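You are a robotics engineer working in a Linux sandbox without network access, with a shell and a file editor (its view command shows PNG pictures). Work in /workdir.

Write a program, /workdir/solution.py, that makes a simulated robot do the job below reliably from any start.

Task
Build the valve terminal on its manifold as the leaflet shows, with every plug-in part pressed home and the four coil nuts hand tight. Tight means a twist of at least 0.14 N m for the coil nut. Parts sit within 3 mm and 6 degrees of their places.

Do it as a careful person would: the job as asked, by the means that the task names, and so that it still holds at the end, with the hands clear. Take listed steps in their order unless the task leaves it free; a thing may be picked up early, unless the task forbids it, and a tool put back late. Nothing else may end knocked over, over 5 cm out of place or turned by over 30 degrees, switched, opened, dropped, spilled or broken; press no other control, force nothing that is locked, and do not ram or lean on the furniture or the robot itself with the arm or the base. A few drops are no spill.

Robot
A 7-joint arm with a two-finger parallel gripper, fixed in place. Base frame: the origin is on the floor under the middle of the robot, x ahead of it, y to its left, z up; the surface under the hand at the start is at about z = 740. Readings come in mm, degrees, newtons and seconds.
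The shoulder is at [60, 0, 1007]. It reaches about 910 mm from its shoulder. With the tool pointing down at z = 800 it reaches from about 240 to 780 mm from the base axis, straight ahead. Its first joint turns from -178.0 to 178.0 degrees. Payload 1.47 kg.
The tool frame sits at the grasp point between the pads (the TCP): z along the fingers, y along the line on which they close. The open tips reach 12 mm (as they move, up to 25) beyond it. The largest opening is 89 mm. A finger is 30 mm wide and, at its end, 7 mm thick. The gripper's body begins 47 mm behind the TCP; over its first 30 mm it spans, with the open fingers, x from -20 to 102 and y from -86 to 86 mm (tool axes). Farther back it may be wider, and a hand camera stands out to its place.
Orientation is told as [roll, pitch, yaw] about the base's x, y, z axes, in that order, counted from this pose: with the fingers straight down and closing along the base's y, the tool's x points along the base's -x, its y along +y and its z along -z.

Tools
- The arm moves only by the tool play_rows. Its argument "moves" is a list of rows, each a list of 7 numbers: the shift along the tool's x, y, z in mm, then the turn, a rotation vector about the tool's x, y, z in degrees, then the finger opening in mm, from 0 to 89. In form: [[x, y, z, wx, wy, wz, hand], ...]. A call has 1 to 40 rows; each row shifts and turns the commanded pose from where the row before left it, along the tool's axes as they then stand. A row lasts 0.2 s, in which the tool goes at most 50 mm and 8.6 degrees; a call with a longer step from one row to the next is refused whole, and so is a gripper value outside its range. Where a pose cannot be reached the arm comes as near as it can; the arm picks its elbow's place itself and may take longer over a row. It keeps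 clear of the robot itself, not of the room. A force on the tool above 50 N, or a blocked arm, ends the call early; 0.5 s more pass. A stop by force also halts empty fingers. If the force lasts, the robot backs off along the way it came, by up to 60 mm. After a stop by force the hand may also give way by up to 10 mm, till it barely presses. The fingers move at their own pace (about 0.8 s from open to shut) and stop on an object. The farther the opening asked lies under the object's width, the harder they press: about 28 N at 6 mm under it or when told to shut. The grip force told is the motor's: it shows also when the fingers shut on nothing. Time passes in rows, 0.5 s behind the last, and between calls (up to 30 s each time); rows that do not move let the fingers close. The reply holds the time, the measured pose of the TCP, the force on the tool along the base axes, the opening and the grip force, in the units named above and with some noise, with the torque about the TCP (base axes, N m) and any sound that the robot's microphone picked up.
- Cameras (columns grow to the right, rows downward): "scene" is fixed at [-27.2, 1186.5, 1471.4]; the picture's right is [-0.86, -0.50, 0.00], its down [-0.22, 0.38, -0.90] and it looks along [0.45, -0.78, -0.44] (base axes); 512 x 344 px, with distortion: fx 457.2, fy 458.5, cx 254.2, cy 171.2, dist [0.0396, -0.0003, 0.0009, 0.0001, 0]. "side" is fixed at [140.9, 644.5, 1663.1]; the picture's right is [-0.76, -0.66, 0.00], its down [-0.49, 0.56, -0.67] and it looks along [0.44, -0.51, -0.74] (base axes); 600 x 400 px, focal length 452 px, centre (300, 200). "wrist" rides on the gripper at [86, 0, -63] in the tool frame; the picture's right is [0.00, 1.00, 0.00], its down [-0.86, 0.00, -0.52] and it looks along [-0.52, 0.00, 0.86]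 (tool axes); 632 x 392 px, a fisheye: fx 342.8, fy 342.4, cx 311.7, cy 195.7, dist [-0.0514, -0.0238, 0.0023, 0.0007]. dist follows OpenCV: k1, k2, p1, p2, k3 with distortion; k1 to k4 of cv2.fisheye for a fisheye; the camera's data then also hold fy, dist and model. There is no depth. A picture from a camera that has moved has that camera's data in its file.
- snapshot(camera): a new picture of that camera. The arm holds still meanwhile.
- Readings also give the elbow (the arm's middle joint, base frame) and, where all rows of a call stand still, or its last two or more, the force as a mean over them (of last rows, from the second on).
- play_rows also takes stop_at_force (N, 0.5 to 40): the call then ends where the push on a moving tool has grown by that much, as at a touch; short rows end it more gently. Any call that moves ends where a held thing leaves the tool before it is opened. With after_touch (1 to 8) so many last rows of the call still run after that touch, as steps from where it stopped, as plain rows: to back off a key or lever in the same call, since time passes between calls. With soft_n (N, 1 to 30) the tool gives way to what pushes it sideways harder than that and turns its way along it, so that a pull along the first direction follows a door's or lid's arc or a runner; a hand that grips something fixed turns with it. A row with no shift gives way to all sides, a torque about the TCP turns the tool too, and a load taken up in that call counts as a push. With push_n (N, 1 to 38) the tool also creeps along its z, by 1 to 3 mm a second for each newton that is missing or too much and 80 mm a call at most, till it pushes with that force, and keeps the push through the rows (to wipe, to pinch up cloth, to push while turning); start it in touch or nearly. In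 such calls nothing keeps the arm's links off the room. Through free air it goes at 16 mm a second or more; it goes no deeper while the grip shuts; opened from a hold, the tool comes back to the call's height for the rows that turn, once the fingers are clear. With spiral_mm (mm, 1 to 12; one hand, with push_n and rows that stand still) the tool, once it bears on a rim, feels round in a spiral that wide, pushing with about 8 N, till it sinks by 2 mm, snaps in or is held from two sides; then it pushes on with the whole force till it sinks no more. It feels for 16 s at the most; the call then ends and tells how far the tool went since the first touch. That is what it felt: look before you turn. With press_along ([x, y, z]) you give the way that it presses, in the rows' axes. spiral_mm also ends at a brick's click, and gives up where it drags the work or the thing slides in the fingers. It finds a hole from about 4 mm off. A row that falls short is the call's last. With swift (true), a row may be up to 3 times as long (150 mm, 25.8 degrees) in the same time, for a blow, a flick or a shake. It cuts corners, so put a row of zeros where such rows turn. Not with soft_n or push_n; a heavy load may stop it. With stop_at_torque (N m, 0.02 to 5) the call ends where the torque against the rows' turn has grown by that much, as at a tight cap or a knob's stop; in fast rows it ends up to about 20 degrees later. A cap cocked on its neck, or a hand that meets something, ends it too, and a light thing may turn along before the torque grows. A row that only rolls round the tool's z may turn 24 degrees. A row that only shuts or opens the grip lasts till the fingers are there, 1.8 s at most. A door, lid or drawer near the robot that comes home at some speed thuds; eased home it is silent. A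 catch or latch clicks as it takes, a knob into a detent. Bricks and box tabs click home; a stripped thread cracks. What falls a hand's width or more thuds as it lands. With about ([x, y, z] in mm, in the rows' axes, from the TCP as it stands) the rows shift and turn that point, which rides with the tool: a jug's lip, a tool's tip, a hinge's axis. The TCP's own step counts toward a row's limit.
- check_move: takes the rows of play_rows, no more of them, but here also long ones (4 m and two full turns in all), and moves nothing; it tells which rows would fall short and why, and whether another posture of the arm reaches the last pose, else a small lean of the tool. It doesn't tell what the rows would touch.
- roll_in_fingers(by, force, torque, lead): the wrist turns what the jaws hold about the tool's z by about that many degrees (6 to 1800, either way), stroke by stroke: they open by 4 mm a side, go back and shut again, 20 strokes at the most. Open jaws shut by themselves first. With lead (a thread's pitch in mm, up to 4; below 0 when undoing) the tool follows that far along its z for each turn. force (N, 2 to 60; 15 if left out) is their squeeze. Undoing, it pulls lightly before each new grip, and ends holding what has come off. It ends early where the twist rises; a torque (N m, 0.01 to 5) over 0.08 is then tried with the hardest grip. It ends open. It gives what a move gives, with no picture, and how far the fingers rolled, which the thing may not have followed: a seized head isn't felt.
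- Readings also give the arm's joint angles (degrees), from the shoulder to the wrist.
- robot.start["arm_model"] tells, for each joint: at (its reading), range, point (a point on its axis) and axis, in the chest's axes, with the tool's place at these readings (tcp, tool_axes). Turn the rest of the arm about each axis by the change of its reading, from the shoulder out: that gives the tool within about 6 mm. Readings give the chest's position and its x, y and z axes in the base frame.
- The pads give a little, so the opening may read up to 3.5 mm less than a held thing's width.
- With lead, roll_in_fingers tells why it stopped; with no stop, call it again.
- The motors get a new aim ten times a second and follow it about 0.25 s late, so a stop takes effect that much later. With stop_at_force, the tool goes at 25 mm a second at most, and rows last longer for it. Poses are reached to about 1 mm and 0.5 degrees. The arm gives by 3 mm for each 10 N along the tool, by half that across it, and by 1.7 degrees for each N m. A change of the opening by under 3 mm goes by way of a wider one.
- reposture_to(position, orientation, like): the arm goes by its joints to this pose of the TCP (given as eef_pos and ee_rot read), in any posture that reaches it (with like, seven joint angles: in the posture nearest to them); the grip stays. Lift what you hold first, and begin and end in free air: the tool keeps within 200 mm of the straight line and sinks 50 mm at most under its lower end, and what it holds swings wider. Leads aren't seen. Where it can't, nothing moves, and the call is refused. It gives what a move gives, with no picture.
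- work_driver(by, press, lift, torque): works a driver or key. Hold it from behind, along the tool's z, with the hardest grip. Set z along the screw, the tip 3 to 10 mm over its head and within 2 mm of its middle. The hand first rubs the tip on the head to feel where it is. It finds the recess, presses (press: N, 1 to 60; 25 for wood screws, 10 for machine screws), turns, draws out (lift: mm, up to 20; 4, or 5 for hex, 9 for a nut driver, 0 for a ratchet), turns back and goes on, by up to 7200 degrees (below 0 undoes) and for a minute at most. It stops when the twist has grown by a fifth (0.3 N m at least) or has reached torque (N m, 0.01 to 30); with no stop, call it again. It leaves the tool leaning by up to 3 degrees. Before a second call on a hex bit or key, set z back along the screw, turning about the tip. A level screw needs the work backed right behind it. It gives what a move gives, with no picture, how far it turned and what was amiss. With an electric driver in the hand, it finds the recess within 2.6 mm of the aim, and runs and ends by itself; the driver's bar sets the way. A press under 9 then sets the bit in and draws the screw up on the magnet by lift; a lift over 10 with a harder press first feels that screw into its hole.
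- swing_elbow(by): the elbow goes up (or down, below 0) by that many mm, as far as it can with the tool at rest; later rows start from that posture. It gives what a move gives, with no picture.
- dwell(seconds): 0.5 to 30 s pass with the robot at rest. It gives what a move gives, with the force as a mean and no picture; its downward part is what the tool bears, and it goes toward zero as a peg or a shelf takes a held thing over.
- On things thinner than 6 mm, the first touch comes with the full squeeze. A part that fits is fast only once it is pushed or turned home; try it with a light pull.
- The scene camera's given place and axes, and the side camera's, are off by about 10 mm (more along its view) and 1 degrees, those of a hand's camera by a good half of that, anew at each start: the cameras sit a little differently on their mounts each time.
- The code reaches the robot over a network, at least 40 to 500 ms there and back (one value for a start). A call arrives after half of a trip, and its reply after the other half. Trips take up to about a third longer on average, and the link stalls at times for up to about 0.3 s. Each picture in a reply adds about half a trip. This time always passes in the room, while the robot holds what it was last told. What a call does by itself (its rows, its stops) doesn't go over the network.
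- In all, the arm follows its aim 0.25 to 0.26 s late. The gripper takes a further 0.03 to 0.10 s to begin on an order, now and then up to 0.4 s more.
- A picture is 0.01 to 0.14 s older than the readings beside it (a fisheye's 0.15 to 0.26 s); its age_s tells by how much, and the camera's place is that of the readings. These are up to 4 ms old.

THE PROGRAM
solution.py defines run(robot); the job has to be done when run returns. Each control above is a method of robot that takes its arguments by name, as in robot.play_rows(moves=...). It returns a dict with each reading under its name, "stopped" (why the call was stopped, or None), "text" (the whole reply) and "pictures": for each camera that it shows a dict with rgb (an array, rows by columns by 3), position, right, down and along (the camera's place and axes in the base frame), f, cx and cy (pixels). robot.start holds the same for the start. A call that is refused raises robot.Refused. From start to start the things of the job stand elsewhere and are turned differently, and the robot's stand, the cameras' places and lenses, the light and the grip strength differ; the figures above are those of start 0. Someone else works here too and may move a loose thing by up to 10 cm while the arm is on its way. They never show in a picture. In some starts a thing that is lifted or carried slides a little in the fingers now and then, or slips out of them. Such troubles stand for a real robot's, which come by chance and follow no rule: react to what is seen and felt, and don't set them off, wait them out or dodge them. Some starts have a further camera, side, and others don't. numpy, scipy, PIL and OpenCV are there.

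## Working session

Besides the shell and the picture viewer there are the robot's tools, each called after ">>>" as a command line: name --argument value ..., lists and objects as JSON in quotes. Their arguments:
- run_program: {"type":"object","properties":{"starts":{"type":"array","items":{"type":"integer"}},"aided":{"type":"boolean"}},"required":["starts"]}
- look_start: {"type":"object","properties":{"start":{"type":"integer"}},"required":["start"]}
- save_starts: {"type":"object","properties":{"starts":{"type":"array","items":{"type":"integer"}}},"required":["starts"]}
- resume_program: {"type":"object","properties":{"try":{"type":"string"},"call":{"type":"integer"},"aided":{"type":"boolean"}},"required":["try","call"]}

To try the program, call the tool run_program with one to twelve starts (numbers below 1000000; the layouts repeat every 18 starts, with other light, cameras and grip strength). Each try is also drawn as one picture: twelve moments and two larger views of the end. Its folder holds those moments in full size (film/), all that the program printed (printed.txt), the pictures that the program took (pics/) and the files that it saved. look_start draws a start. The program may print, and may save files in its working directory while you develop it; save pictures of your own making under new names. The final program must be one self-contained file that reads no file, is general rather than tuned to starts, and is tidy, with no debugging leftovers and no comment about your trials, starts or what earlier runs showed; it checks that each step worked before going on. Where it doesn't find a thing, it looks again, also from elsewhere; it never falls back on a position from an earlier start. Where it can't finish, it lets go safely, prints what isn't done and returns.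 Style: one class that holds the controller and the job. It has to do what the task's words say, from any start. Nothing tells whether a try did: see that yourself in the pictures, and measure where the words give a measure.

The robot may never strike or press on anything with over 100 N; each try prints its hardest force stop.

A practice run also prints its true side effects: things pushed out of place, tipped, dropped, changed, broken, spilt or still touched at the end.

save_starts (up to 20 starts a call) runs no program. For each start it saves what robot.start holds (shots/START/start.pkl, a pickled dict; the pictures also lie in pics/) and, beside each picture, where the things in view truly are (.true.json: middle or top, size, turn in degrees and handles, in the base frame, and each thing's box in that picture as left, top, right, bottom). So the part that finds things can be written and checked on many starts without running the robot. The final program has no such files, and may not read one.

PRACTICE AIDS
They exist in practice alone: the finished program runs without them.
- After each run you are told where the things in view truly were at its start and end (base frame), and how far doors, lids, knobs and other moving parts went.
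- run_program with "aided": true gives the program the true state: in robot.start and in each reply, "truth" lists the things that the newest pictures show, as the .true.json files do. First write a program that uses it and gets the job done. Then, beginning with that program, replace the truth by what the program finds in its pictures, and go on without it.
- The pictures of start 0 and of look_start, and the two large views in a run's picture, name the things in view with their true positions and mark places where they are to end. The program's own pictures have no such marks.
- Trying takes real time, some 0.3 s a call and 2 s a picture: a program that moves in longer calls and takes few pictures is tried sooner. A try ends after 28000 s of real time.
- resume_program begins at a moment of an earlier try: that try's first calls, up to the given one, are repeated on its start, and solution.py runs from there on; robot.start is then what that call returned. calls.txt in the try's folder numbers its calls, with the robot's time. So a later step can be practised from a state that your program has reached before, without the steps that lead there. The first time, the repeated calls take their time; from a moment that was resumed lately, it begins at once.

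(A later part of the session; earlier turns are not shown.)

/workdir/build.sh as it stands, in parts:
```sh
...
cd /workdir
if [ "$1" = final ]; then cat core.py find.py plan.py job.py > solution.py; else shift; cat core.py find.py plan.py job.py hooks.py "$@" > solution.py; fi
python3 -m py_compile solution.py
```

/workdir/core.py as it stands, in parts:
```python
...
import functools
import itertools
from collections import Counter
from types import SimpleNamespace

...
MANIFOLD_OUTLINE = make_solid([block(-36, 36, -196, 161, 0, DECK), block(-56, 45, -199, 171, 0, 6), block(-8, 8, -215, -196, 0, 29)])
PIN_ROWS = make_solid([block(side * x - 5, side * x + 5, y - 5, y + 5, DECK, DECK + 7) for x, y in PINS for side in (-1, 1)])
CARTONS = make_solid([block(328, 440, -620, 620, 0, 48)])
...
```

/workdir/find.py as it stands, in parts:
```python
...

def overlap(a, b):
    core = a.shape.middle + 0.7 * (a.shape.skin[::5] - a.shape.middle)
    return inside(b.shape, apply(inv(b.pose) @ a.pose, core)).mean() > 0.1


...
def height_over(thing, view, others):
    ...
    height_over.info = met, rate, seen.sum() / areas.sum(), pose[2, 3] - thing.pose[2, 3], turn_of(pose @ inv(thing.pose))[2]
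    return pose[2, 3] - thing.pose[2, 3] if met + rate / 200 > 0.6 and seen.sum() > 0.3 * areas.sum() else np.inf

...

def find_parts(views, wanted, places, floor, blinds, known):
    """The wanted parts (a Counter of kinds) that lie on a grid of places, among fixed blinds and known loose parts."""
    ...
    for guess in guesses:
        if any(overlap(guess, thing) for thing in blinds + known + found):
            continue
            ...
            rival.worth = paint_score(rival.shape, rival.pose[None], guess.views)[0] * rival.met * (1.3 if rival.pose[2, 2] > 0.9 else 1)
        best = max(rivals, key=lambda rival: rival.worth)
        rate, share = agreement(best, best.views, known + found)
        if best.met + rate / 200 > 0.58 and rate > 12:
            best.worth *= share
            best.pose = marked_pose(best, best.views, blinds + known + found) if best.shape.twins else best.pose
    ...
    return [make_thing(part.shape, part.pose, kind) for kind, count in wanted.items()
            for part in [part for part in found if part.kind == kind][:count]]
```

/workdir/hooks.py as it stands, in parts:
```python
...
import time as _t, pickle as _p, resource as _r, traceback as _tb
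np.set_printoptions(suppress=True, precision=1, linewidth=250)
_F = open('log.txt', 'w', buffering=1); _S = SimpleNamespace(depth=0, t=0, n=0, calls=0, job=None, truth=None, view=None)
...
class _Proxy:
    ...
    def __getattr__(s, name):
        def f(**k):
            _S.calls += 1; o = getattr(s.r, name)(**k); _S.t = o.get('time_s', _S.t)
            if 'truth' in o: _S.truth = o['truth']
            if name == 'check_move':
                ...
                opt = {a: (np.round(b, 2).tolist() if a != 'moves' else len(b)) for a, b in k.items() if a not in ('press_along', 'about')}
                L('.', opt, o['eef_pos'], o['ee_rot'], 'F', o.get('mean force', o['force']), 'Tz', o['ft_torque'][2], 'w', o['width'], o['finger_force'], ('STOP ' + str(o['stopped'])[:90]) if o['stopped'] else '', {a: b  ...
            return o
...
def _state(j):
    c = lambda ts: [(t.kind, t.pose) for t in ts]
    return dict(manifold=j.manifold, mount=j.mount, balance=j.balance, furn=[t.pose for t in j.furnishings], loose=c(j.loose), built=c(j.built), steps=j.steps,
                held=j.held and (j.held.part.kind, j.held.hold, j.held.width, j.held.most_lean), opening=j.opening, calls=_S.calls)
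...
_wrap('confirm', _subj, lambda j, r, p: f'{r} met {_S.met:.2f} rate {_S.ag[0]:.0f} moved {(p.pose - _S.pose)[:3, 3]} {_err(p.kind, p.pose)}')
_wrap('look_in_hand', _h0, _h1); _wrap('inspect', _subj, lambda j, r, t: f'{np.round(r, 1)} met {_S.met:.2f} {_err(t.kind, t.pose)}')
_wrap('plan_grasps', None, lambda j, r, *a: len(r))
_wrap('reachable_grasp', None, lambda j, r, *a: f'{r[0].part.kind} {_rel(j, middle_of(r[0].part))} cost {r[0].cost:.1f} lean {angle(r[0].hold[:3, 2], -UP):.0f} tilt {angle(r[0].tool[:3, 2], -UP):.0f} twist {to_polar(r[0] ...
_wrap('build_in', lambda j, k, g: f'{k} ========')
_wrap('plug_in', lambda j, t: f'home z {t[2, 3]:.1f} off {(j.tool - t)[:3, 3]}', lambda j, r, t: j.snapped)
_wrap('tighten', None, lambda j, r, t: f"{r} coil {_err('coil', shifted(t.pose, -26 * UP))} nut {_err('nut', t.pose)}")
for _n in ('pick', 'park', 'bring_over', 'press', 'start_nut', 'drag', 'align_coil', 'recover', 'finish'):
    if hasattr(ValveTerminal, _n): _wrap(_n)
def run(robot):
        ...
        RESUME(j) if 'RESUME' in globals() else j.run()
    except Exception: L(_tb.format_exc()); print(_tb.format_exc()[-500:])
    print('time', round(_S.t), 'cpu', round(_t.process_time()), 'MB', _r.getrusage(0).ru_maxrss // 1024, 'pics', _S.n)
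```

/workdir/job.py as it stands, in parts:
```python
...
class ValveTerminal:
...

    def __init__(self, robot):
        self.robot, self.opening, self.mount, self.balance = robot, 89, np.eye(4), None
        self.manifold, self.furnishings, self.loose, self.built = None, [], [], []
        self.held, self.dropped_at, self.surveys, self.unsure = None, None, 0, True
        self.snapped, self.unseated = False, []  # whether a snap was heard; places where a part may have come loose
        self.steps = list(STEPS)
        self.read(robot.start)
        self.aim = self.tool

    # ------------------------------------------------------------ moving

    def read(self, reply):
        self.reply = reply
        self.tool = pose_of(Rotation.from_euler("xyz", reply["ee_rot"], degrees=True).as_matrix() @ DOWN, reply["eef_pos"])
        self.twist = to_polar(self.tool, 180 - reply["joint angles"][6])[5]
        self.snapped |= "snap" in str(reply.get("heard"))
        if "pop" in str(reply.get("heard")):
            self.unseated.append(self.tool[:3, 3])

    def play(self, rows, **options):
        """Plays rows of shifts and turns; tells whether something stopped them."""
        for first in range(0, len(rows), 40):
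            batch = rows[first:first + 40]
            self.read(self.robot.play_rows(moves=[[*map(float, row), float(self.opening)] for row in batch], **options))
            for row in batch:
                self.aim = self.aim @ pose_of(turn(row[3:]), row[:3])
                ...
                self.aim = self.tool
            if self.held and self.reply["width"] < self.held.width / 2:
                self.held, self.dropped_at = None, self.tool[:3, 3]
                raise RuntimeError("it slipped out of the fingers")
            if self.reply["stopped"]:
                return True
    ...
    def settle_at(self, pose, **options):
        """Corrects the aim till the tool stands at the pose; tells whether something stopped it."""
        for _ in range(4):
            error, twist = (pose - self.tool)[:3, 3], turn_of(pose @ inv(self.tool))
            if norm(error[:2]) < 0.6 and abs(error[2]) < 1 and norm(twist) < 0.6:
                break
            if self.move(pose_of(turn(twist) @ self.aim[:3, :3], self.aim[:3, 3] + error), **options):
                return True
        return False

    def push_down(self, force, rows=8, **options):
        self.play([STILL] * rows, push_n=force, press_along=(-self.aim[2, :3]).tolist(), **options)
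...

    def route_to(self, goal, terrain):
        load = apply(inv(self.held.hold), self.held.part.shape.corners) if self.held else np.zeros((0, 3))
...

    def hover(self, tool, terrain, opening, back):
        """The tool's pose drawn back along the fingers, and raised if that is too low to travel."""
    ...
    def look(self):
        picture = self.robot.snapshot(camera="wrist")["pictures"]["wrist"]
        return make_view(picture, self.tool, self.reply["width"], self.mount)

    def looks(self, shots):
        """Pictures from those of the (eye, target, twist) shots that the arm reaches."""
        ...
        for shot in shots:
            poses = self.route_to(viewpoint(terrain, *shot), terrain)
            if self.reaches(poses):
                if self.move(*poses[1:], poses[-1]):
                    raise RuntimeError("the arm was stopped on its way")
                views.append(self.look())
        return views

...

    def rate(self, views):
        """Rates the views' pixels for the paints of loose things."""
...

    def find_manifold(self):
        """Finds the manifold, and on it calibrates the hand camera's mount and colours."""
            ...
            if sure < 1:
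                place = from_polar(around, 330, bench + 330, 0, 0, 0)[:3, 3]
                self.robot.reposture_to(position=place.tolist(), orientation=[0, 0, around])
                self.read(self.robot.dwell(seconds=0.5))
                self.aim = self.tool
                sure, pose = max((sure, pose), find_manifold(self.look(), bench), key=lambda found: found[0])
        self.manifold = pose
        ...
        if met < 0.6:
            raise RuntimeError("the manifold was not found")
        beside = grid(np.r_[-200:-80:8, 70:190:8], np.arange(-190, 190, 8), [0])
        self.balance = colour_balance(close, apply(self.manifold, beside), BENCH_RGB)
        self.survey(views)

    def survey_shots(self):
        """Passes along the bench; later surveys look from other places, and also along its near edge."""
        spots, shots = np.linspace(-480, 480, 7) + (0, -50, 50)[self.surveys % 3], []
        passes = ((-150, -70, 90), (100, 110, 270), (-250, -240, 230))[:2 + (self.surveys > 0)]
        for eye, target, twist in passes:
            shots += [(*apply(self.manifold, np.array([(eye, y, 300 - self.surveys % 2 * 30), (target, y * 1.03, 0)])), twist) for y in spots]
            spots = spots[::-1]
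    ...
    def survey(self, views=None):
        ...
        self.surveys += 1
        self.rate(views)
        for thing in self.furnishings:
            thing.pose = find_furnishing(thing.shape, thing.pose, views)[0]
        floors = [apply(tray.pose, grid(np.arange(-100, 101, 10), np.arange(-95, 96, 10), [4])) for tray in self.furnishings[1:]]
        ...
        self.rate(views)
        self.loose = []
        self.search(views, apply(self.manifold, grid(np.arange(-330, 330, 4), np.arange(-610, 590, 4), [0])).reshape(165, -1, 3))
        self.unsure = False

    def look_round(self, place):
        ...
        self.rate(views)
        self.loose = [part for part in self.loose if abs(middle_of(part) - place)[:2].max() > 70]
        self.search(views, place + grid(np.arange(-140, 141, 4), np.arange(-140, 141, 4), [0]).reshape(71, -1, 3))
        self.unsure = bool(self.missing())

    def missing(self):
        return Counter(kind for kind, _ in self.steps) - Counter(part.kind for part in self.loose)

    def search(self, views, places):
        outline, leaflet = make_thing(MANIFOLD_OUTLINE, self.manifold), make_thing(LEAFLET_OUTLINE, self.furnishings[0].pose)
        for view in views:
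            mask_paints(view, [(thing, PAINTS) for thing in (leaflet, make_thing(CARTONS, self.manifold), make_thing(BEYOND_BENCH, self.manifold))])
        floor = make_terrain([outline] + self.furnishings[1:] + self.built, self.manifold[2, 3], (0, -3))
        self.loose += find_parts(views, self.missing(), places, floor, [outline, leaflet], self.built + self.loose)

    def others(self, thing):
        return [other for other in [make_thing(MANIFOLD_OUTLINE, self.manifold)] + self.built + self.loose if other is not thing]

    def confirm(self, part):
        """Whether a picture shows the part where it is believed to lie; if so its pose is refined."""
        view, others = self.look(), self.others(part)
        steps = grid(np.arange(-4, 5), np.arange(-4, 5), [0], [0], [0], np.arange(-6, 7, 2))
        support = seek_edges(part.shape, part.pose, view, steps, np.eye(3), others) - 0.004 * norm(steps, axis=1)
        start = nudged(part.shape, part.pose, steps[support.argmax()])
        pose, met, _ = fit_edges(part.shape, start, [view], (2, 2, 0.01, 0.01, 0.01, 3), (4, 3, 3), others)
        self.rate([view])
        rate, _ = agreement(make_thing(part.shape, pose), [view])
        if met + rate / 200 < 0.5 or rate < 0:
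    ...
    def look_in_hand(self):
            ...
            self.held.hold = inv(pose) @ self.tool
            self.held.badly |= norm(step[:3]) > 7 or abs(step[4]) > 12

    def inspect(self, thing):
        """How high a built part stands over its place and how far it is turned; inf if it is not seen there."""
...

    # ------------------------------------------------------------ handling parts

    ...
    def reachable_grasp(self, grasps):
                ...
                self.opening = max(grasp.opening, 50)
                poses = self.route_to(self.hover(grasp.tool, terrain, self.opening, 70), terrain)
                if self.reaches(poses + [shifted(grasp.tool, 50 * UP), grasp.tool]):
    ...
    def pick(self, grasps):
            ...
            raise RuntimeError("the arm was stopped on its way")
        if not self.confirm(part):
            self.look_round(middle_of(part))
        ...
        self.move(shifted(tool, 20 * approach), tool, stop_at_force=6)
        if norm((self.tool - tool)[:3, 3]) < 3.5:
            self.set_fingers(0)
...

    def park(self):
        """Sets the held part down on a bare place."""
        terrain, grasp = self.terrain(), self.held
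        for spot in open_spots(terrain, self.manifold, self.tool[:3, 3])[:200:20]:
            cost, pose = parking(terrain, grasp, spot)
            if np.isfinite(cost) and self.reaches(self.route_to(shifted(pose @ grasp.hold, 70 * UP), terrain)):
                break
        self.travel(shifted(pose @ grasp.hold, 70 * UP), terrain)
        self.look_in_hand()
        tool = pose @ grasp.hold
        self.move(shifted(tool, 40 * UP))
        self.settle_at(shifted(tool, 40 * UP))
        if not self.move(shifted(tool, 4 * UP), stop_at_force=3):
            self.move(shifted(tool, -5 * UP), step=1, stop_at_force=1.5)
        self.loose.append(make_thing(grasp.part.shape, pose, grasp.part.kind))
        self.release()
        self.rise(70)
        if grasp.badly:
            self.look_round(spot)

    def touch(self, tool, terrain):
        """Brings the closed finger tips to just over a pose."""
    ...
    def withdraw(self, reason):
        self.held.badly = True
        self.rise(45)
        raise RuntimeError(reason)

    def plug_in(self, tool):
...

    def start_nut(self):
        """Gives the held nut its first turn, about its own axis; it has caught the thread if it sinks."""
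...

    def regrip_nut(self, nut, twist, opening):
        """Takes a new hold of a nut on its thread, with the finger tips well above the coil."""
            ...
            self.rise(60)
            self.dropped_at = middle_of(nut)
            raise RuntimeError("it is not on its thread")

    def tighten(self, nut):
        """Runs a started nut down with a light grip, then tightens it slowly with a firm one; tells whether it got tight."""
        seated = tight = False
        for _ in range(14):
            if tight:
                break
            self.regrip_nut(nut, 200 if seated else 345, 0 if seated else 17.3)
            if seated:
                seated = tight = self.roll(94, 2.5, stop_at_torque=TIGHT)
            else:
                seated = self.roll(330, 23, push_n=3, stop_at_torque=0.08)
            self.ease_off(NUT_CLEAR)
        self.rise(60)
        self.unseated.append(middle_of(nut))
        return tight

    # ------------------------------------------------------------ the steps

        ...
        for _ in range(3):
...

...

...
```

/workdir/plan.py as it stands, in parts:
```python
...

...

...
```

```bash
cd /workdir && sed -i 's|met + rate / 200 > 0.6 and seen.sum()|met + rate / 200 > 0.48 and seen.sum()|' find.py && python3 - <<'E'
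s=open('job.py').read()
def sub(a,b):
    global s
    assert s.count(a)==1,(s.count(a),a); s=s.replace(a,b)
def between(a,b,new):
    global s
    i=s.index(a); k=s.index(b,i); s=s[:i]+new+s[k:]
between('    def __init__','    # ------------------------------------------------------------ moving','''    def __init__(self, robot):
        self.robot, self.opening, self.mount, self.balance = robot, 89, np.eye(4), None
        self.manifold, self.furnishings, self.loose, self.held = None, [], [], None
        self.goals = [SimpleNamespace(kind=kind, shape=PARTS[kind], place=place, pose=None, done=False) for kind, place in STEPS]
        self.view, self.surveys, self.unfound = None, 0, Counter()  # the newest view; the parts that the last survey missed
        self.mishaps = []  # places to look at before going on
        self.snapped, self.unseated = False, []  # whether a snap was heard; places where a part may have come loose
        self.read(robot.start)
        self.aim = self.tool

    @property
    def built(self):
        return [goal for goal in self.goals if goal.done]

    @property
    def unbuilt(self):
        return [goal for goal in self.goals if not goal.done]

''')
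sub('''            self.unseated.append(self.tool[:3, 3])

    def play''','''            self.unseated.append(self.tool[:3, 3])

    def fail(self, reason):
        """Ends a try with a mishap at the hand's place."""
        self.mishaps.append(self.tool[:3, 3])
        raise RuntimeError(reason)

    def play''')
sub('''            if self.held and self.reply["width"] < self.held.width / 2:
                self.held, self.dropped_at = None, self.tool[:3, 3]
                raise RuntimeError("it slipped out of the fingers")
''','''            if self.held and (self.reply["width"] < 4 or "left the tool" in str(self.reply["stopped"])):
                self.held = None
                self.fail("it slipped out of the fingers")
            if self.held and abs(self.reply["width"] - self.held.width) > 4.5:
                self.held.badly = True
''')
sub('''        for _ in range(4):
            error, twist = (pose - self.tool)[:3, 3], turn_of(pose @ inv(self.tool))
            if norm(error[:2]) < 0.6 and abs(error[2]) < 1 and norm(twist) < 0.6:
                break
            if self.move(pose_of(turn(twist) @ self.aim[:3, :3], self.aim[:3, 3] + error), **options):
                return True
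        return False
''','''        for _ in range(4):
            error, twist = (pose - self.tool)[:3, 3], turn_of(pose @ inv(self.tool))
            if norm(error[:2]) < 0.6 and abs(error[2]) < 1 and norm(twist) < 0.6:
                break
            if self.move(pose_of(turn(twist) @ self.aim[:3, :3], self.aim[:3, 3] + error), **options):
                return True
        self.aim = self.tool  # later moves keep the correction
        return False
''')
between('    def route_to','    def hover','''    def shortfall(self, poses):
        """Why the arm does not get through the poses; empty if it does."""
        rows = rows_along(poses, np.inf, np.inf)
        return str(self.robot.check_move(moves=[[*map(float, row), float(self.opening)] for row in rows]).get("would fall short", ""))

    def routes_to(self, goal, terrain):
        load = apply(inv(self.held.hold), self.held.part.shape.corners) if self.held else np.zeros((0, 3))
        return routes(terrain, self.aim, self.twist, goal, self.held.width if self.held else self.opening, load)

    def route_to(self, goal, terrain, *beyond):
        """Poses that lead to the goal; None if the arm does not get there and on through the poses beyond."""
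        for poses in self.routes_to(goal, terrain)[:2]:
            shortfall = self.shortfall(poses + list(beyond))
            if not shortfall:
                return poses
        if re.search("joint [135] at its end", shortfall) and abs(self.reply["joint angles"][2]) > 45:
            self.follow(self.routes_to(home_pose(bearing(self.tool[:3, 3])), terrain)[0])
            self.go_home(bearing(self.tool[:3, 3]))
            return self.route_to(goal, terrain, *beyond) if abs(self.reply["joint angles"][2]) < 45 else None
        return None

    def follow(self, poses):
        unseated = len(self.unseated)
        if self.move(*poses[1:], poses[-1]) or len(self.unseated) > unseated:
            self.fail("the arm met something on its way")

    def go_home(self, around):
        """Brings the arm into its plain posture, high over the bench."""
        self.robot.reposture_to(position=home_pose(around)[:3, 3].tolist(), orientation=[0, 0, around], like=[around, -20, 0, 118, 0, 80, 179])
        self.read(self.robot.dwell(seconds=0.5))
        self.aim = self.tool

    def travel(self, goal, terrain):
        poses = self.route_to(goal, terrain)
        if poses is None:
            self.move(shifted(self.aim, -40 * self.aim[:3, 2]), stop_at_force=5)
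            raise RuntimeError("the arm does not get there")
        self.follow(poses)

''')
sub('''        return make_view(picture, self.tool, self.reply["width"], self.mount)

    def looks''','''        self.view = make_view(picture, self.tool, self.reply["width"], self.mount)
        return self.view

    def looks''')
sub('''            poses = self.route_to(viewpoint(terrain, *shot), terrain)
            if self.reaches(poses):
                if self.move(*poses[1:], poses[-1]):
                    raise RuntimeError("the arm was stopped on its way")
                views.append(self.look())
''','''            poses = self.route_to(viewpoint(terrain, *shot), terrain)
            if poses is not None:
                self.follow(poses)
                views.append(self.look())
''')
between('    def rate(self','    def find_manifold','''    def rate(self, views, clutter=()):
        for view in views:
            rate_paints(view, self.balance)
            mask_paints(view, clutter)

''')
sub('''                place = from_polar(around, 330, bench + 330, 0, 0, 0)[:3, 3]
                self.robot.reposture_to(position=place.tolist(), orientation=[0, 0, around])
                self.read(self.robot.dwell(seconds=0.5))
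                self.aim = self.tool
''','''                self.go_home(around)
''')
sub('''            raise RuntimeError("the manifold was not found")
''','''            raise RuntimeError("the manifold was not found")
        for goal in self.goals:
            goal.pose = self.manifold @ pose_of(place=goal.place)
''')
between('        spots, shots = np.linspace(-480','        for eye, target, twist in passes','''        spots, shots = np.linspace(-570, 540, 9) + (0, 40, -30)[self.surveys % 3], []
        passes = ((-120, -100, 90), (100, 150, 270), (-250, -240, 230))[:2 + (self.surveys > 0)]
''')
sub("(target, y * 1.03, 0)","(target, y, 0)")
sub('''        self.rate(views)
        self.loose = []
''','''        self.loose = []
''')
sub('''.reshape(165, -1, 3))
        self.unsure = False
''','''.reshape(165, -1, 3))
        self.unfound = self.missing()
''')
between('''        self.rate(views)
        self.loose = [part for part in self.loose if abs''','    def others','''        self.loose = [part for part in self.loose if abs(middle_of(part) - place)[:2].max() > 70]
        self.search(views, place + grid(np.arange(-140, 141, 4), np.arange(-140, 141, 4), [0]).reshape(71, -1, 3))

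    def missing(self):
        return Counter(goal.kind for goal in self.unbuilt) - Counter(part.kind for part in self.loose)

    def search(self, views, places):
        """Looks for the missing parts on a grid of places, and for those still missing on top of the manifold."""
        outline, leaflet = make_thing(MANIFOLD_OUTLINE, self.manifold), make_thing(LEAFLET_OUTLINE, self.furnishings[0].pose)
        clutter = [(thing, PAINTS) for thing in (leaflet, make_thing(CARTONS, self.manifold), make_thing(BEYOND_BENCH, self.manifold))]
        clutter += [(thing, {prism[3] for prism in thing.shape.prisms}) for thing in self.built]
        clutter += [(make_thing(PIN_ROWS, self.manifold), ("brass", "yellow"))]
        floor, blinds = make_terrain([outline] + self.furnishings[1:] + self.built, self.manifold[2, 3], (0, -3, 8)), [outline, leaflet] + self.built
        self.rate(views, clutter + [(outline, ("grey", "white", "black", "tray"))])
        self.loose += find_parts(views, self.missing(), places, floor, blinds, self.loose)
        if self.missing() and (self.surveys > 1 or self.missing() - self.unfound and self.built):
            self.rate(views, clutter)
            deck = apply(self.manifold, grid(np.arange(-72, 73, 4), np.arange(-220, 190, 4), [0])).reshape(37, -1, 3)
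            for margin in (-3, 8):  # on the lowest surface, then across gaps
                floor.layers[-3] = floor.layers[margin]
                self.loose += find_parts(views, self.missing(), deck, floor, blinds, self.loose)

''')
sub('''        self.rate([view])
        rate, _ = agreement''','''        self.rate([view])
        rate, _ = agreement''')
sub('''            self.held.badly |= norm(step[:3]) > 7 or abs(step[4]) > 12
''','''            self.held.badly |= norm(step[:3]) > (3.5 if self.held.part.kind == "nut" else 7) or abs(step[4]) > 12
''')
between('    def inspect(self','    # ------------------------------------------------------------ handling','''    def inspect(self, goal):
        """How high a part stands over its goal; inf if it is not seen there from any side."""
        for twist in (np.clip(self.twist, 40, 320), 90, 180, 270):
            views = self.looks(self.ring(middle_of(goal), [twist], 165))
            self.rate(views)
            height = height_over(goal, views[0], self.others(goal)) if views else np.inf
            if height < np.inf:
                break
        return height

    def sits(self, goal):
        """Whether a part is seen in its place; one that stands high is pressed home first."""
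        height = self.inspect(goal)
        if 2.5 < height < np.inf:
            self.press(goal)
            height = self.inspect(goal)
        return height < (np.inf if goal.kind == "nut" else 2.5)

    def review(self, goals):
        """Looks whether built parts are still in their places; those that are not will be built in again."""
        self.view = None
        for goal in sorted(goals, key=lambda goal: goal.place[1] - goal.place[2] / 100):
            if self.view is None or height_over(goal, self.view, self.others(goal)) > 2:
                goal.done = self.sits(goal)

''')
between('''                poses = self.route_to(self.hover(grasp.tool''','''        if not self.confirm(part)''','''                poses = self.route_to(self.hover(grasp.tool, terrain, self.opening, 70), terrain, shifted(grasp.tool, 50 * UP), grasp.tool)
                if poses is not None:
                    return grasp, poses
                refused.append(grasp.tool)
        raise RuntimeError("the arm reaches no grasp")

    def pick(self, grasps):
        """Looks at a part once more from close by, grasps it and lifts it."""
        grasp, poses = self.reachable_grasp(grasps)
        part, before = grasp.part, grasp.part.pose
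        self.follow(poses)
''')
between('''        if norm((self.tool - tool)[:3, 3]) < 3.5:''','    def park','''        if norm((self.tool - tool)[:3, 3]) < 4:
            self.set_fingers(0)
        width = self.reply["width"]
        if not grasp.width - 4.5 < width < grasp.span + 2.5 or self.opening > 0:
            self.set_fingers(grasp.opening)
            self.rise(80)
            self.look_round(middle_of(part))
            raise RuntimeError("the fingers did not close on it")
        error, grasp.badly = inv(tool) @ self.tool, width > grasp.width + 2.5
        grasp.hold = grasp.hold @ pose_of(turn(turn_of(error) * LEFT), error[:3, 3] * (1, 0, 1))
        if grasp.badly:  # held across its corners, as it lay
            grasp.hold, grasp.width = inv(part.pose) @ self.tool, round(width)
        self.loose = [other for other in self.loose if other is not part]
        self.held = grasp
        self.move(shifted(self.aim, 15 * UP), step=6)

    def release(self):
        width, self.held = self.held.width, None
        self.ease_off(min(width + RELEASE, 89))

''')
between('    def park','    def touch','''    def park(self):
        """Sets the held part down on a bare place."""
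        terrain, grasp = self.terrain(), self.held
        for spot in open_spots(terrain, self.manifold, self.tool[:3, 3])[:200:20]:
            cost, pose = parking(terrain, grasp, spot)
            if np.isfinite(cost) and self.route_to(shifted(pose @ grasp.hold, 70 * UP), terrain):
                break
        self.travel(shifted(pose @ grasp.hold, 70 * UP), terrain)
        self.look_in_hand()
        tool = pose @ grasp.hold
        self.settle_at(shifted(tool, 60 * UP))
        if not self.move(shifted(tool, 4 * UP), stop_at_force=3):
            self.move(shifted(tool, -8 * UP), step=1, stop_at_force=1.5)
        self.loose.append(make_thing(grasp.part.shape, pose, grasp.part.kind))
        self.release()
        self.rise(70)
        if grasp.badly:
            self.look_round(spot)

''')
sub('''        self.held.badly = True
        self.rise(45)
        raise RuntimeError(reason)
''','''        self.held.badly = True
        self.rise(45)
        self.fail(reason)
''')
between('    def start_nut','    def regrip_nut','''    def comes_off(self):
        """Lifts the held nut off its stem; one that has caught the thread holds back or bears the valve, and is put back."""
        holds_back = self.move(shifted(self.aim, 12 * UP), step=1, stop_at_force=3)
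        self.play([STILL] * 5)
        if holds_back or self.reply["mean force"][2] < -1.1:
            self.push_down(5)
            return False
        return True

    def turn_nut_over(self):
        """Takes away a held nut that has slid past the thread: it takes it from one side only."""
        flip, middle = turn(180 * LEFT), PARTS["nut"].middle
        self.held.hold, self.held.badly = pose_of(flip, middle - flip @ middle) @ self.held.hold, False
        self.rise(45)
        raise RuntimeError("it is upside down")

    def start_nut(self):
        """Gives the held nut its first turn, about its own axis; it has caught the thread if it sinks a little."""
        nut, above = inv(self.held.hold), self.tool[2, 3]
        self.push_down(3, 6)
        touching = self.tool[2, 3]
        self.roll(310, 8.3, -nut[:3, 2], about=nut[:3, 3].tolist(), push_n=3, press_along=(-nut[:3, 2]).tolist(), stop_at_torque=0.1)
        if above - self.tool[2, 3] > 7.5 and self.comes_off():
            self.turn_nut_over()
        if touching - self.tool[2, 3] < 0.4 and self.comes_off():
            self.withdraw("it did not catch the thread")
        self.held = None
        self.ease_off(NUT_CLEAR)

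''')
sub('''            self.dropped_at = middle_of(nut)
            raise RuntimeError("it is not on its thread")
''','''            self.fail("it is not on its thread")
''')
between('    def tighten','def run(robot)','''    def tighten(self, nut):
        """Runs a started nut down with a light grip, then tightens it slowly with a firm one."""
        seated = False
        self.unseated.append(middle_of(nut))
        for _ in range(12):
            self.regrip_nut(nut, 200 if seated else 345, 0 if seated else 17.3)
            resists = self.roll(94, 2.5, stop_at_torque=TIGHT) if seated else self.roll(330, 23, push_n=3, stop_at_torque=0.08)
            self.ease_off(NUT_CLEAR)
            if seated and resists:
                self.rise(60)
                return
            seated = resists
        self.regrip_nut(nut, 180, 0)
        self.held = SimpleNamespace(part=nut, hold=inv(nut.pose) @ self.tool, width=22, most_lean=0, badly=False)
        if self.comes_off():
            self.turn_nut_over()
        self.release()
        self.rise(60)
        self.fail("it does not get tight")

    # ------------------------------------------------------------ the steps

    def fetch(self, goal):
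        """Picks up a part that has fallen on the manifold, or else one for the goal; looks for it or makes room round it if need be."""
        while self.missing() - self.unfound or not any(part.kind == goal.kind for part in self.loose):
            if self.surveys > 8:
                raise RuntimeError("it was not found")
            self.survey()
        strays = [part for part in self.loose if inside(OVER_DECK, apply(inv(self.manifold), middle_of(part)))[0]]
        parts = strays[:1] or [part for part in self.loose if part.kind == goal.kind]
        grasps = self.plan_grasps(parts, goal.pose if parts[0].kind == goal.kind else None)
        if not grasps:
            self.drag(parts[0])
            raise RuntimeError("there was no room to grasp it")
        self.pick(grasps)

    def build_in(self, goal):
        """One try at a step; a part that needs another hold is only set down."""
        if not self.held:
            self.fetch(goal)
        tool = self.bring_over(goal.pose) if self.held.part.kind == goal.kind else None
        if tool is None:
            self.park()
            return
        if goal.kind == "nut":
            self.start_nut()
        else:
            self.plug_in(tool)
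        self.secure(goal)

    def secure(self, goal):
        """Tightens or presses home a part that has been put in its place, and looks whether it sits there."""
        if goal.kind == "nut":
            self.tighten(goal)
        goal.done = True
        self.press_unseated()
        goal.done = self.sits(goal)
        if not goal.done:
            self.look_round(middle_of(goal))
            raise RuntimeError("it does not sit in its place")

    def recover(self):
        """Looks what has become of the parts round the last mishap; one may have fallen into its place."""
        place, goal = self.mishaps[-1], self.unbuilt[0]
        self.mishaps = [other for other in self.mishaps if norm((other - place)[:2]) > 30]
        self.review([thing for thing in self.built if norm((middle_of(thing) - place)[:2]) < 75])
        if goal is self.unbuilt[0] and norm((middle_of(goal) - place)[:2]) < 40 and self.inspect(goal) < 11:
            self.set_fingers(NUT_CLEAR)
            self.travel(upright_tool(middle_of(goal) + 75 * UP, 345), self.terrain())
            self.unseated.append(middle_of(goal))
            self.secure(goal)
        else:
            self.look_round(place)

    def build(self):
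        self.find_manifold()
        tries = Counter()
        while self.unbuilt:
            goal = self.unbuilt[0]
            tries[goal.place] += 1
            if tries[goal.place] > 24:
                raise RuntimeError(f"the {goal.kind} could not be built in")
            try:
                if self.mishaps and not self.held:
                    self.recover()
                else:
                    self.build_in(goal)
                if not self.unbuilt:
                    self.review(self.goals)
            except (RuntimeError, self.robot.Refused) as trouble:
                print(f"{goal.kind}: {trouble}")

    def let_go(self):
        """Sets down what the hand still holds, on a bare place or else right below, and takes the hand clear."""
        for _ in range(3):
            with contextlib.suppress(RuntimeError, self.robot.Refused):
                if self.held:
                    self.park()
        with contextlib.suppress(RuntimeError):
            if self.held:
                self.move(shifted(self.aim, (self.manifold[2, 3] - self.aim[2, 3]) * UP), stop_at_force=2)
                self.release()
        self.rise(60)

    def run(self):
        try:
            self.build()
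        except (RuntimeError, self.robot.Refused) as trouble:
            print(f"Stopped, as {trouble}. Not done: {', '.join(goal.kind for goal in self.unbuilt)}.")
        self.let_go()


''')
open('job.py','w').write(s)
def fsub(f, a, b):
    s=open(f).read(); assert s.count(a)==1, (f,a); open(f,'w').write(s.replace(a,b))
fsub('core.py','import itertools\n','import itertools\nimport re\n')
fsub('core.py','PIN_ROWS = ','OVER_DECK = make_solid([block(-42, 42, -200, 165, DECK, 200)])\nPIN_ROWS = ')
fsub('plan.py','def box_points(','''def home_pose(around):
    return from_polar(around, 330, 1070, 0, 0, 180)


def box_points(''')
E
grep -n "home" job.py | head
```

```text
114:            self.follow(self.routes_to(home_pose(bearing(self.tool[:3, 3])), terrain)[0])
115:            self.go_home(bearing(self.tool[:3, 3]))
124:    def go_home(self, around):
126:        self.robot.reposture_to(position=home_pose(around)[:3, 3].tolist(), orientation=[0, 0, around], like=[around, -20, 0, 118, 0, 80, 179])
179:                self.go_home(around)
288:        """Whether a part is seen in its place; one that stands high is pressed home first."""
420:        """Feels the held part onto its pins, stem or port and pushes it home."""
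433:        """Presses a built part home with the closed finger tips."""
442:        """Presses home the plug-in parts near which one was heard coming loose, or not heard snapping in."""
544:        """Tightens or presses home a part that has been put in its place, and looks whether it sits there."""
```

```bash
cd /workdir && python3 - <<'E'
def sub(f, a, b):
    s=open(f).read(); assert s.count(a)==1, (f,a,s.count(a)); open(f,'w').write(s.replace(a,b))
sub('plan.py','from_polar(around, 330, 1070, 0, 0, 180)','from_polar(around, 380, 1070, 0, 0, 30)')
sub('job.py','orientation=[0, 0, around], like=[around, -20, 0, 118, 0, 80, 179])','orientation=[0, 0, around + 30], like=[around, -20, 0, 118, 0, 80, 150])')
sub('job.py','''        self.rate(views)
        for thing in self.furnishings:''','''        self.rate(views, [(make_thing(MANIFOLD_OUTLINE, self.manifold), PAINTS)])
        for thing in self.furnishings:''')
sub('hooks.py',"steps=j.steps,","done=[g.done for g in j.goals], surveys=j.surveys, unfound=j.unfound,")
sub('hooks.py',"'Tz', o['ft_torque'][2],","'J', *np.round(o['joint angles'])[[0, 1, 2, 6]].astype(int), 'Tz', o['ft_torque'][2],")
sub('hooks.py',"            if 'truth' in o:","            if _S.t > CAP: raise KeyboardInterrupt('time cap')\n            if 'truth' in o:")
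sub('hooks.py',"except Exception: L(_tb","except BaseException: L(_tb")
sub('hooks.py',"np.set_printoptions","CAP = 2900\nnp.set_printoptions")
sub('hooks.py',"""lambda j, r, t: f'{np.round(r, 1)} met {_S.met:.2f} {_err(t.kind, t.pose)}')""","""lambda j, r, t: f'{r:.1f} {np.round(np.array(height_over.info) * (100, 1, 100, 1, 1), 1)} {_err(t.kind, t.pose)}')""")
sub('hooks.py',"lambda j, k, g: f'{k} ========'","lambda j, g: f'{g.kind} ========'")
sub('hooks.py',"'align_coil', 'recover', 'finish'","'recover', 'go_home', 'review', 'let_go'")
sub('hooks.py',"for _n in ('pick'","_wrap('comes_off', None, lambda j, r: r)\nfor _n in ('pick'")
sub('rp.py',"j.manifold,j.mount,j.balance,j.steps,j.opening=s['manifold'],s['mount'],s['balance'],s['steps'],s['opening']; j.surveys=1","j.manifold,j.mount,j.balance,j.opening=s['manifold'],s['mount'],s['balance'],s['opening']; j.surveys=s.get('surveys',1); j.unfound=s.get('unfound',Counter()); goals(j,s.get('done') or [any(k==b and norm((j.manifold@pose_of(place=pl)-p)[:3,3])<1 for b,p in s['built']) for k,pl in STEPS])")
sub('rp.py',"; j.built=mk(s['built'])","")
sub('rp.py',"def job(","def goals(j,done): j.goals=[SimpleNamespace(kind=k,shape=PARTS[k],place=p,pose=j.manifold@pose_of(place=p),done=d) for (k,p),d in zip(STEPS,done)]\ndef job(")
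sub('t28.py',"j.manifold,j.balance,j.built,j.loose,j.surveys,j.steps=man,gain,[],[],0,list(STEPS);","j.manifold,j.balance,j.loose,j.surveys,j.unfound=man,gain,[],0,Counter(); goals(j,[False]*17);")
sub('t26.py',"j=job(run,n); vs=","j=job(run,n); j.surveys=0; vs=")
E
cat > t15.py <<'E'
"""first survey on all recorded data: python3 t15.py 0|1"""
from t28 import *
for k,(name,j,vs) in enumerate(sets()):
    if k%2!=int(sys.argv[1]): continue
    t0=time.time(); M.clear(); j.survey(vs); msg=''
    for u in fulltruth(vs):
        cs=[t for t in j.loose if t.shape.radius==u.shape.radius and norm(middle_of(t)-u.centre)<10]
        if not cs: msg+=f' MISS {u.kind}'; continue
        t=cs[0]; dy=0 if t.shape.round else (np.degrees(np.arctan2(t.pose[1,0],t.pose[0,0]))-u.yaw+180)%360-180; tilt=angle(t.pose[:3,2],UP)
        if norm(middle_of(t)-u.centre)>2 or abs(dy)>3 or abs(tilt-u.tilt)>4: msg+=f' {u.kind}{(middle_of(t)-u.centre).round()} y{dy:.0f} t{tilt:.0f}/{u.tilt}'
    print(name,len(j.loose),round(time.time()-t0),msg,min(int(m[1:]) for m in M),flush=True)
E
./build.sh dev; export OMP_NUM_THREADS=1; (python3 t15.py 0 > a.txt 2>&1 & python3 t15.py 1 > b.txt 2>&1; wait); cat a.txt b.txt
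```

```text
0 17 10  74
2 17 9  67
4 16 10  MISS nut 132
6 17 10  103
8 17 12  25
10 17 11  37
12 17 11  16
14 17 11  135
16 17 11  73
r0 17 11  22
r2 16 10  MISS coil 75
r5 17 10  45
r12 17 11  63
1 17 9  93
3 17 9  46
5 17 10  27
7 17 11  67
9 17 10  38
11 17 11  28
13 17 11  36
15 17 10  22
17 17 10  81
r1 17 9  40
r3 16 10  MISS nut silencer[ 0. -0. -1.] y0 t5/0 42
r9 17 10  20
r17 17 10  64
```

```bash
cd /workdir && export OMP_NUM_THREADS=1; sed -i 's|^j,vs=replay(run,gi); |from t28 import sets\nj,vs=replay(run,gi) if "_" in run else [x[1:] for x in sets() if x[0]==run][0]; |' t27.py; python3 t27.py 4 0 nut; cat > t32.py <<'E'
"""false positives of the deck pass: all kinds wanted, on look_round / survey pictures"""
from rp import *
import sys
for run in sys.argv[1:]:
    gs=[g for g in groups(run,'look_round')+groups(run,'survey')[:2] if g[-1]<200]
    for g in gs:
        j=job(run,g[0]); vs=[load(run,n) for n in g]; c=apply(inv(j.manifold),np.mean([v.pose[:3,3] for v in vs],0))[0]
        if abs(c[0])>110 or abs(c[1])>240: continue
        j.surveys=2; extra=Counter(['bus module','blanking plate','coil','nut','silencer','gauge']); n0=len(j.loose)
        j.missing=lambda: extra-Counter(p.kind for p in j.loose[n0:]); t0=time.time()
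        j.search(vs,c+j.manifold[:3,3]*(1,1,1)+grid(np.arange(-140,141,4),np.arange(-140,141,4),[-c[2]]).reshape(71,-1,3))
        tr=[t for v in vs for t in truthlist(v.truth)]
        print(run[9:],g[0],len(g),len(j.built),round(time.time()-t0),[(p.kind,apply(inv(j.manifold),middle_of(p))[0].round().tolist(),round(angle(p.pose[:3,2],UP)),'TRUE' if any(norm(t.centre-middle_of(p))<8 and t.kind==p.kind for t in tr) else 'false') for p in j.loose[n0:]],flush=True)
E
(python3 t32.py 015_start{0,2,3} > a.txt 2>&1 & python3 t32.py 015_start{5,12,17,1,9} > b.txt 2>&1; wait); cat a.txt b.txt
```

```text
Counter({'nut': 1})
missed nut [[ -54. -127.   12.]] 0
    [ -4.   1. -12.] guess 8 [(114, 0, [22.18, 1.0]), (110, 89, [28.45, 1.0]), (109, 89, [28.35, 1.0]), (105, 89, [28.82, 1.0]), (104, 89, [29.96, 1.0])]
0 80 4 15 6 [('silencer', [-50.0, -134.0, 30.0], 0, 'TRUE')]
2 59 4 1 10 [('blanking plate', [-96.0, 47.0, 10.0], 0, 'TRUE'), ('silencer', [-51.0, -106.0, 14.0], 90, 'false')]
2 64 4 1 13 [('blanking plate', [-83.0, 28.0, 10.0], 0, 'TRUE'), ('silencer', [-47.0, 110.0, 7.0], 87, 'false')]
2 168 4 11 8 [('nut', [17.0, 46.0, 94.0], 2, 'TRUE'), ('silencer', [-48.0, 133.0, 9.0], 97, 'false')]
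2 28 27 0 28 []
2 68 27 1 31 []
3 31 4 3 11 []
3 35 27 3 27 [('silencer', [-48.0, 78.0, 5.0], 84, 'false')]
3 73 27 3 27 []
5 53 4 8 6 []
5 74 4 13 6 [('nut', [-67.0, -213.0, 6.0], 0, 'TRUE')]
12 62 4 10 6 [('nut', [56.0, 3.0, 11.0], 90, 'TRUE'), ('bus module', [20.0, -145.0, 24.0], 97, 'false')]
12 67 4 10 9 [('nut', [53.0, -118.0, 11.0], 90, 'TRUE'), ('coil', [36.0, -69.0, 27.0], 82, 'false')]
17 91 4 5 5 []
17 155 4 14 7 [('coil', [-40.0, -152.0, 18.0], 90, 'false')]
```

```bash
cd /workdir && export OMP_NUM_THREADS=1; python3 - <<'E'
def sub(f, a, b):
    s=open(f).read(); assert s.count(a)==1, (f,a,s.count(a)); open(f,'w').write(s.replace(a,b))
sub('find.py','for thing in blinds + known + found):','for thing in known + found):')
sub('find.py','''        best = max(rivals, key=lambda rival: rival.worth)
''','''            rival.worth *= not any(overlap(rival, thing) for thing in blinds)
        best = max(rivals, key=lambda rival: rival.worth)
''')
sub('find.py','''> 0.58 and rate > 12:
''','''> 0.58 and rate > 12 and best.worth > 0:
            find_parts.info[tuple(best.pose[:3, 3].round())] = round(best.met, 2), round(rate), round(share, 2)
''')
sub('find.py','''for part in found if part.kind == kind][:count]]
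''','''for part in found if part.kind == kind][:count]]
find_parts.info = {}
''')
sub('t32.py',"else 'false')","else 'false',od.find_parts.info.get(tuple(p.pose[:3,3].round())))")
E
(python3 t32.py 015_start{0,2,3} > a.txt 2>&1 & python3 t32.py 015_start{5,12,17,1,9} > b.txt 2>&1; wait); cat a.txt b.txt;  python3 t27.py 4 0 nut
```

```text
0 80 4 15 8 [('silencer', [-50.0, -134.0, 30.0], 0, 'TRUE', (np.float64(0.66), 25, np.float64(0.39)))]
2 59 4 1 12 [('blanking plate', [-96.0, 47.0, 10.0], 0, 'TRUE', (np.float64(0.9), 52, np.float64(1.0))), ('silencer', [-51.0, -106.0, 14.0], 90, 'false', (np.float64(0.61), 13, np.float64(0.78)))]
2 64 4 1 15 [('blanking plate', [-83.0, 28.0, 10.0], 0, 'TRUE', (np.float64(0.86), 53, np.float64(0.96)))]
2 168 4 11 10 [('nut', [17.0, 46.0, 95.0], 88, 'TRUE', (np.float64(0.34), 51, np.float64(0.92))), ('silencer', [-45.0, 128.0, 13.0], 102, 'false', (np.float64(0.51), 15, np.float64(0.98)))]
2 28 27 0 33 []
2 68 27 1 39 []
3 31 4 3 13 []
3 35 27 3 40 []
3 73 27 3 37 []
5 53 4 8 8 [('coil', [78.0, 80.0, 13.0], 0, 'TRUE', (np.float64(0.86), 42, np.float64(0.02)))]
5 74 4 13 7 [('nut', [-67.0, -213.0, 6.0], 0, 'TRUE', (np.float64(0.88), 51, np.float64(1.0)))]
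12 62 4 10 10 [('nut', [56.0, 3.0, 11.0], 90, 'TRUE', (np.float64(0.72), 48, np.float64(1.0))), ('bus module', [29.0, -136.0, 44.0], 100, 'false', (np.float64(0.39), 45, np.float64(0.87)))]
12 67 4 10 12 [('nut', [53.0, -118.0, 11.0], 90, 'TRUE', (np.float64(0.72), 30, np.float64(1.0)))]
17 91 4 5 8 []
17 155 4 14 12 []
Counter()
```

```bash
cd /workdir && export OMP_NUM_THREADS=1; python3 - <<'E'
def sub(f, a, b):
    s=open(f).read(); assert s.count(a)==1, (f,a,s.count(a)); open(f,'w').write(s.replace(a,b))
sub('find.py','''def overlap(a, b):
    core = a.shape.middle + 0.7 * (a.shape.skin[::5] - a.shape.middle)
    return inside(b.shape, apply(inv(b.pose) @ a.pose, core)).mean() > 0.1
''','''def overlap(a, b, share=0.1):
    core = a.shape.middle + 0.7 * (a.shape.skin[::5] - a.shape.middle)
    return inside(b.shape, apply(inv(b.pose) @ a.pose, core)).mean() > share
''')
sub('find.py','not any(overlap(rival, thing) for thing in blinds)','not any(overlap(rival, thing, 0.2) for thing in blinds)')
sub('find.py','''        if any(overlap(guess, thing) for thing in known + found):
''','''        if any(overlap(guess, thing) for thing in known + found) or any(overlap(guess, thing, 0.6) for thing in blinds):
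''')
sub('find.py','> 0.58 and rate > 12 and best.worth > 0:','> least and rate > 12 and share > 0.15 and best.worth > 0:')
sub('find.py','floor, blinds, known):','floor, blinds, known, least):')
sub('find.py','round(best.met, 2), round(rate), round(share, 2)','round(float(best.met), 2), round(rate), round(float(share), 2)')
sub('job.py','places, floor, blinds, self.loose)','places, floor, blinds, self.loose, 0.58)')
sub('job.py','deck, floor, blinds, self.loose)','deck, floor, blinds, self.loose, 0.72)')
E
(python3 t32.py 015_start{0,2,3} > a.txt 2>&1 & python3 t32.py 015_start{5,12,17,1,9} > b.txt 2>&1; wait); cat a.txt b.txt;  python3 t27.py 4 0 nut; ./build.sh dev; python3 -m pyflakes solution.py 2>/dev/null | head
```

```text
0 80 4 15 10 [('silencer', [-50.0, -134.0, 30.0], 0, 'TRUE', (0.66, 25, 0.39))]
2 59 4 1 15 [('blanking plate', [-96.0, 47.0, 10.0], 0, 'TRUE', (0.9, 52, 1.0))]
2 64 4 1 16 [('blanking plate', [-83.0, 28.0, 10.0], 0, 'TRUE', (0.86, 53, 0.96))]
2 168 4 11 12 [('nut', [17.0, 46.0, 94.0], 92, 'TRUE', (0.47, 48, 0.91))]
2 28 27 0 34 []
2 68 27 1 42 []
3 31 4 3 16 []
3 35 27 3 45 []
3 73 27 3 44 []
5 53 4 8 9 []
5 74 4 13 7 [('nut', [-67.0, -213.0, 6.0], 0, 'TRUE', (0.88, 51, 1.0))]
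12 62 4 10 12 [('nut', [56.0, 3.0, 11.0], 90, 'TRUE', (0.72, 48, 1.0))]
12 67 4 10 13 [('nut', [53.0, -118.0, 11.0], 90, 'TRUE', (0.72, 30, 1.0))]
17 91 4 5 8 []
17 155 4 14 12 []
Counter()
```

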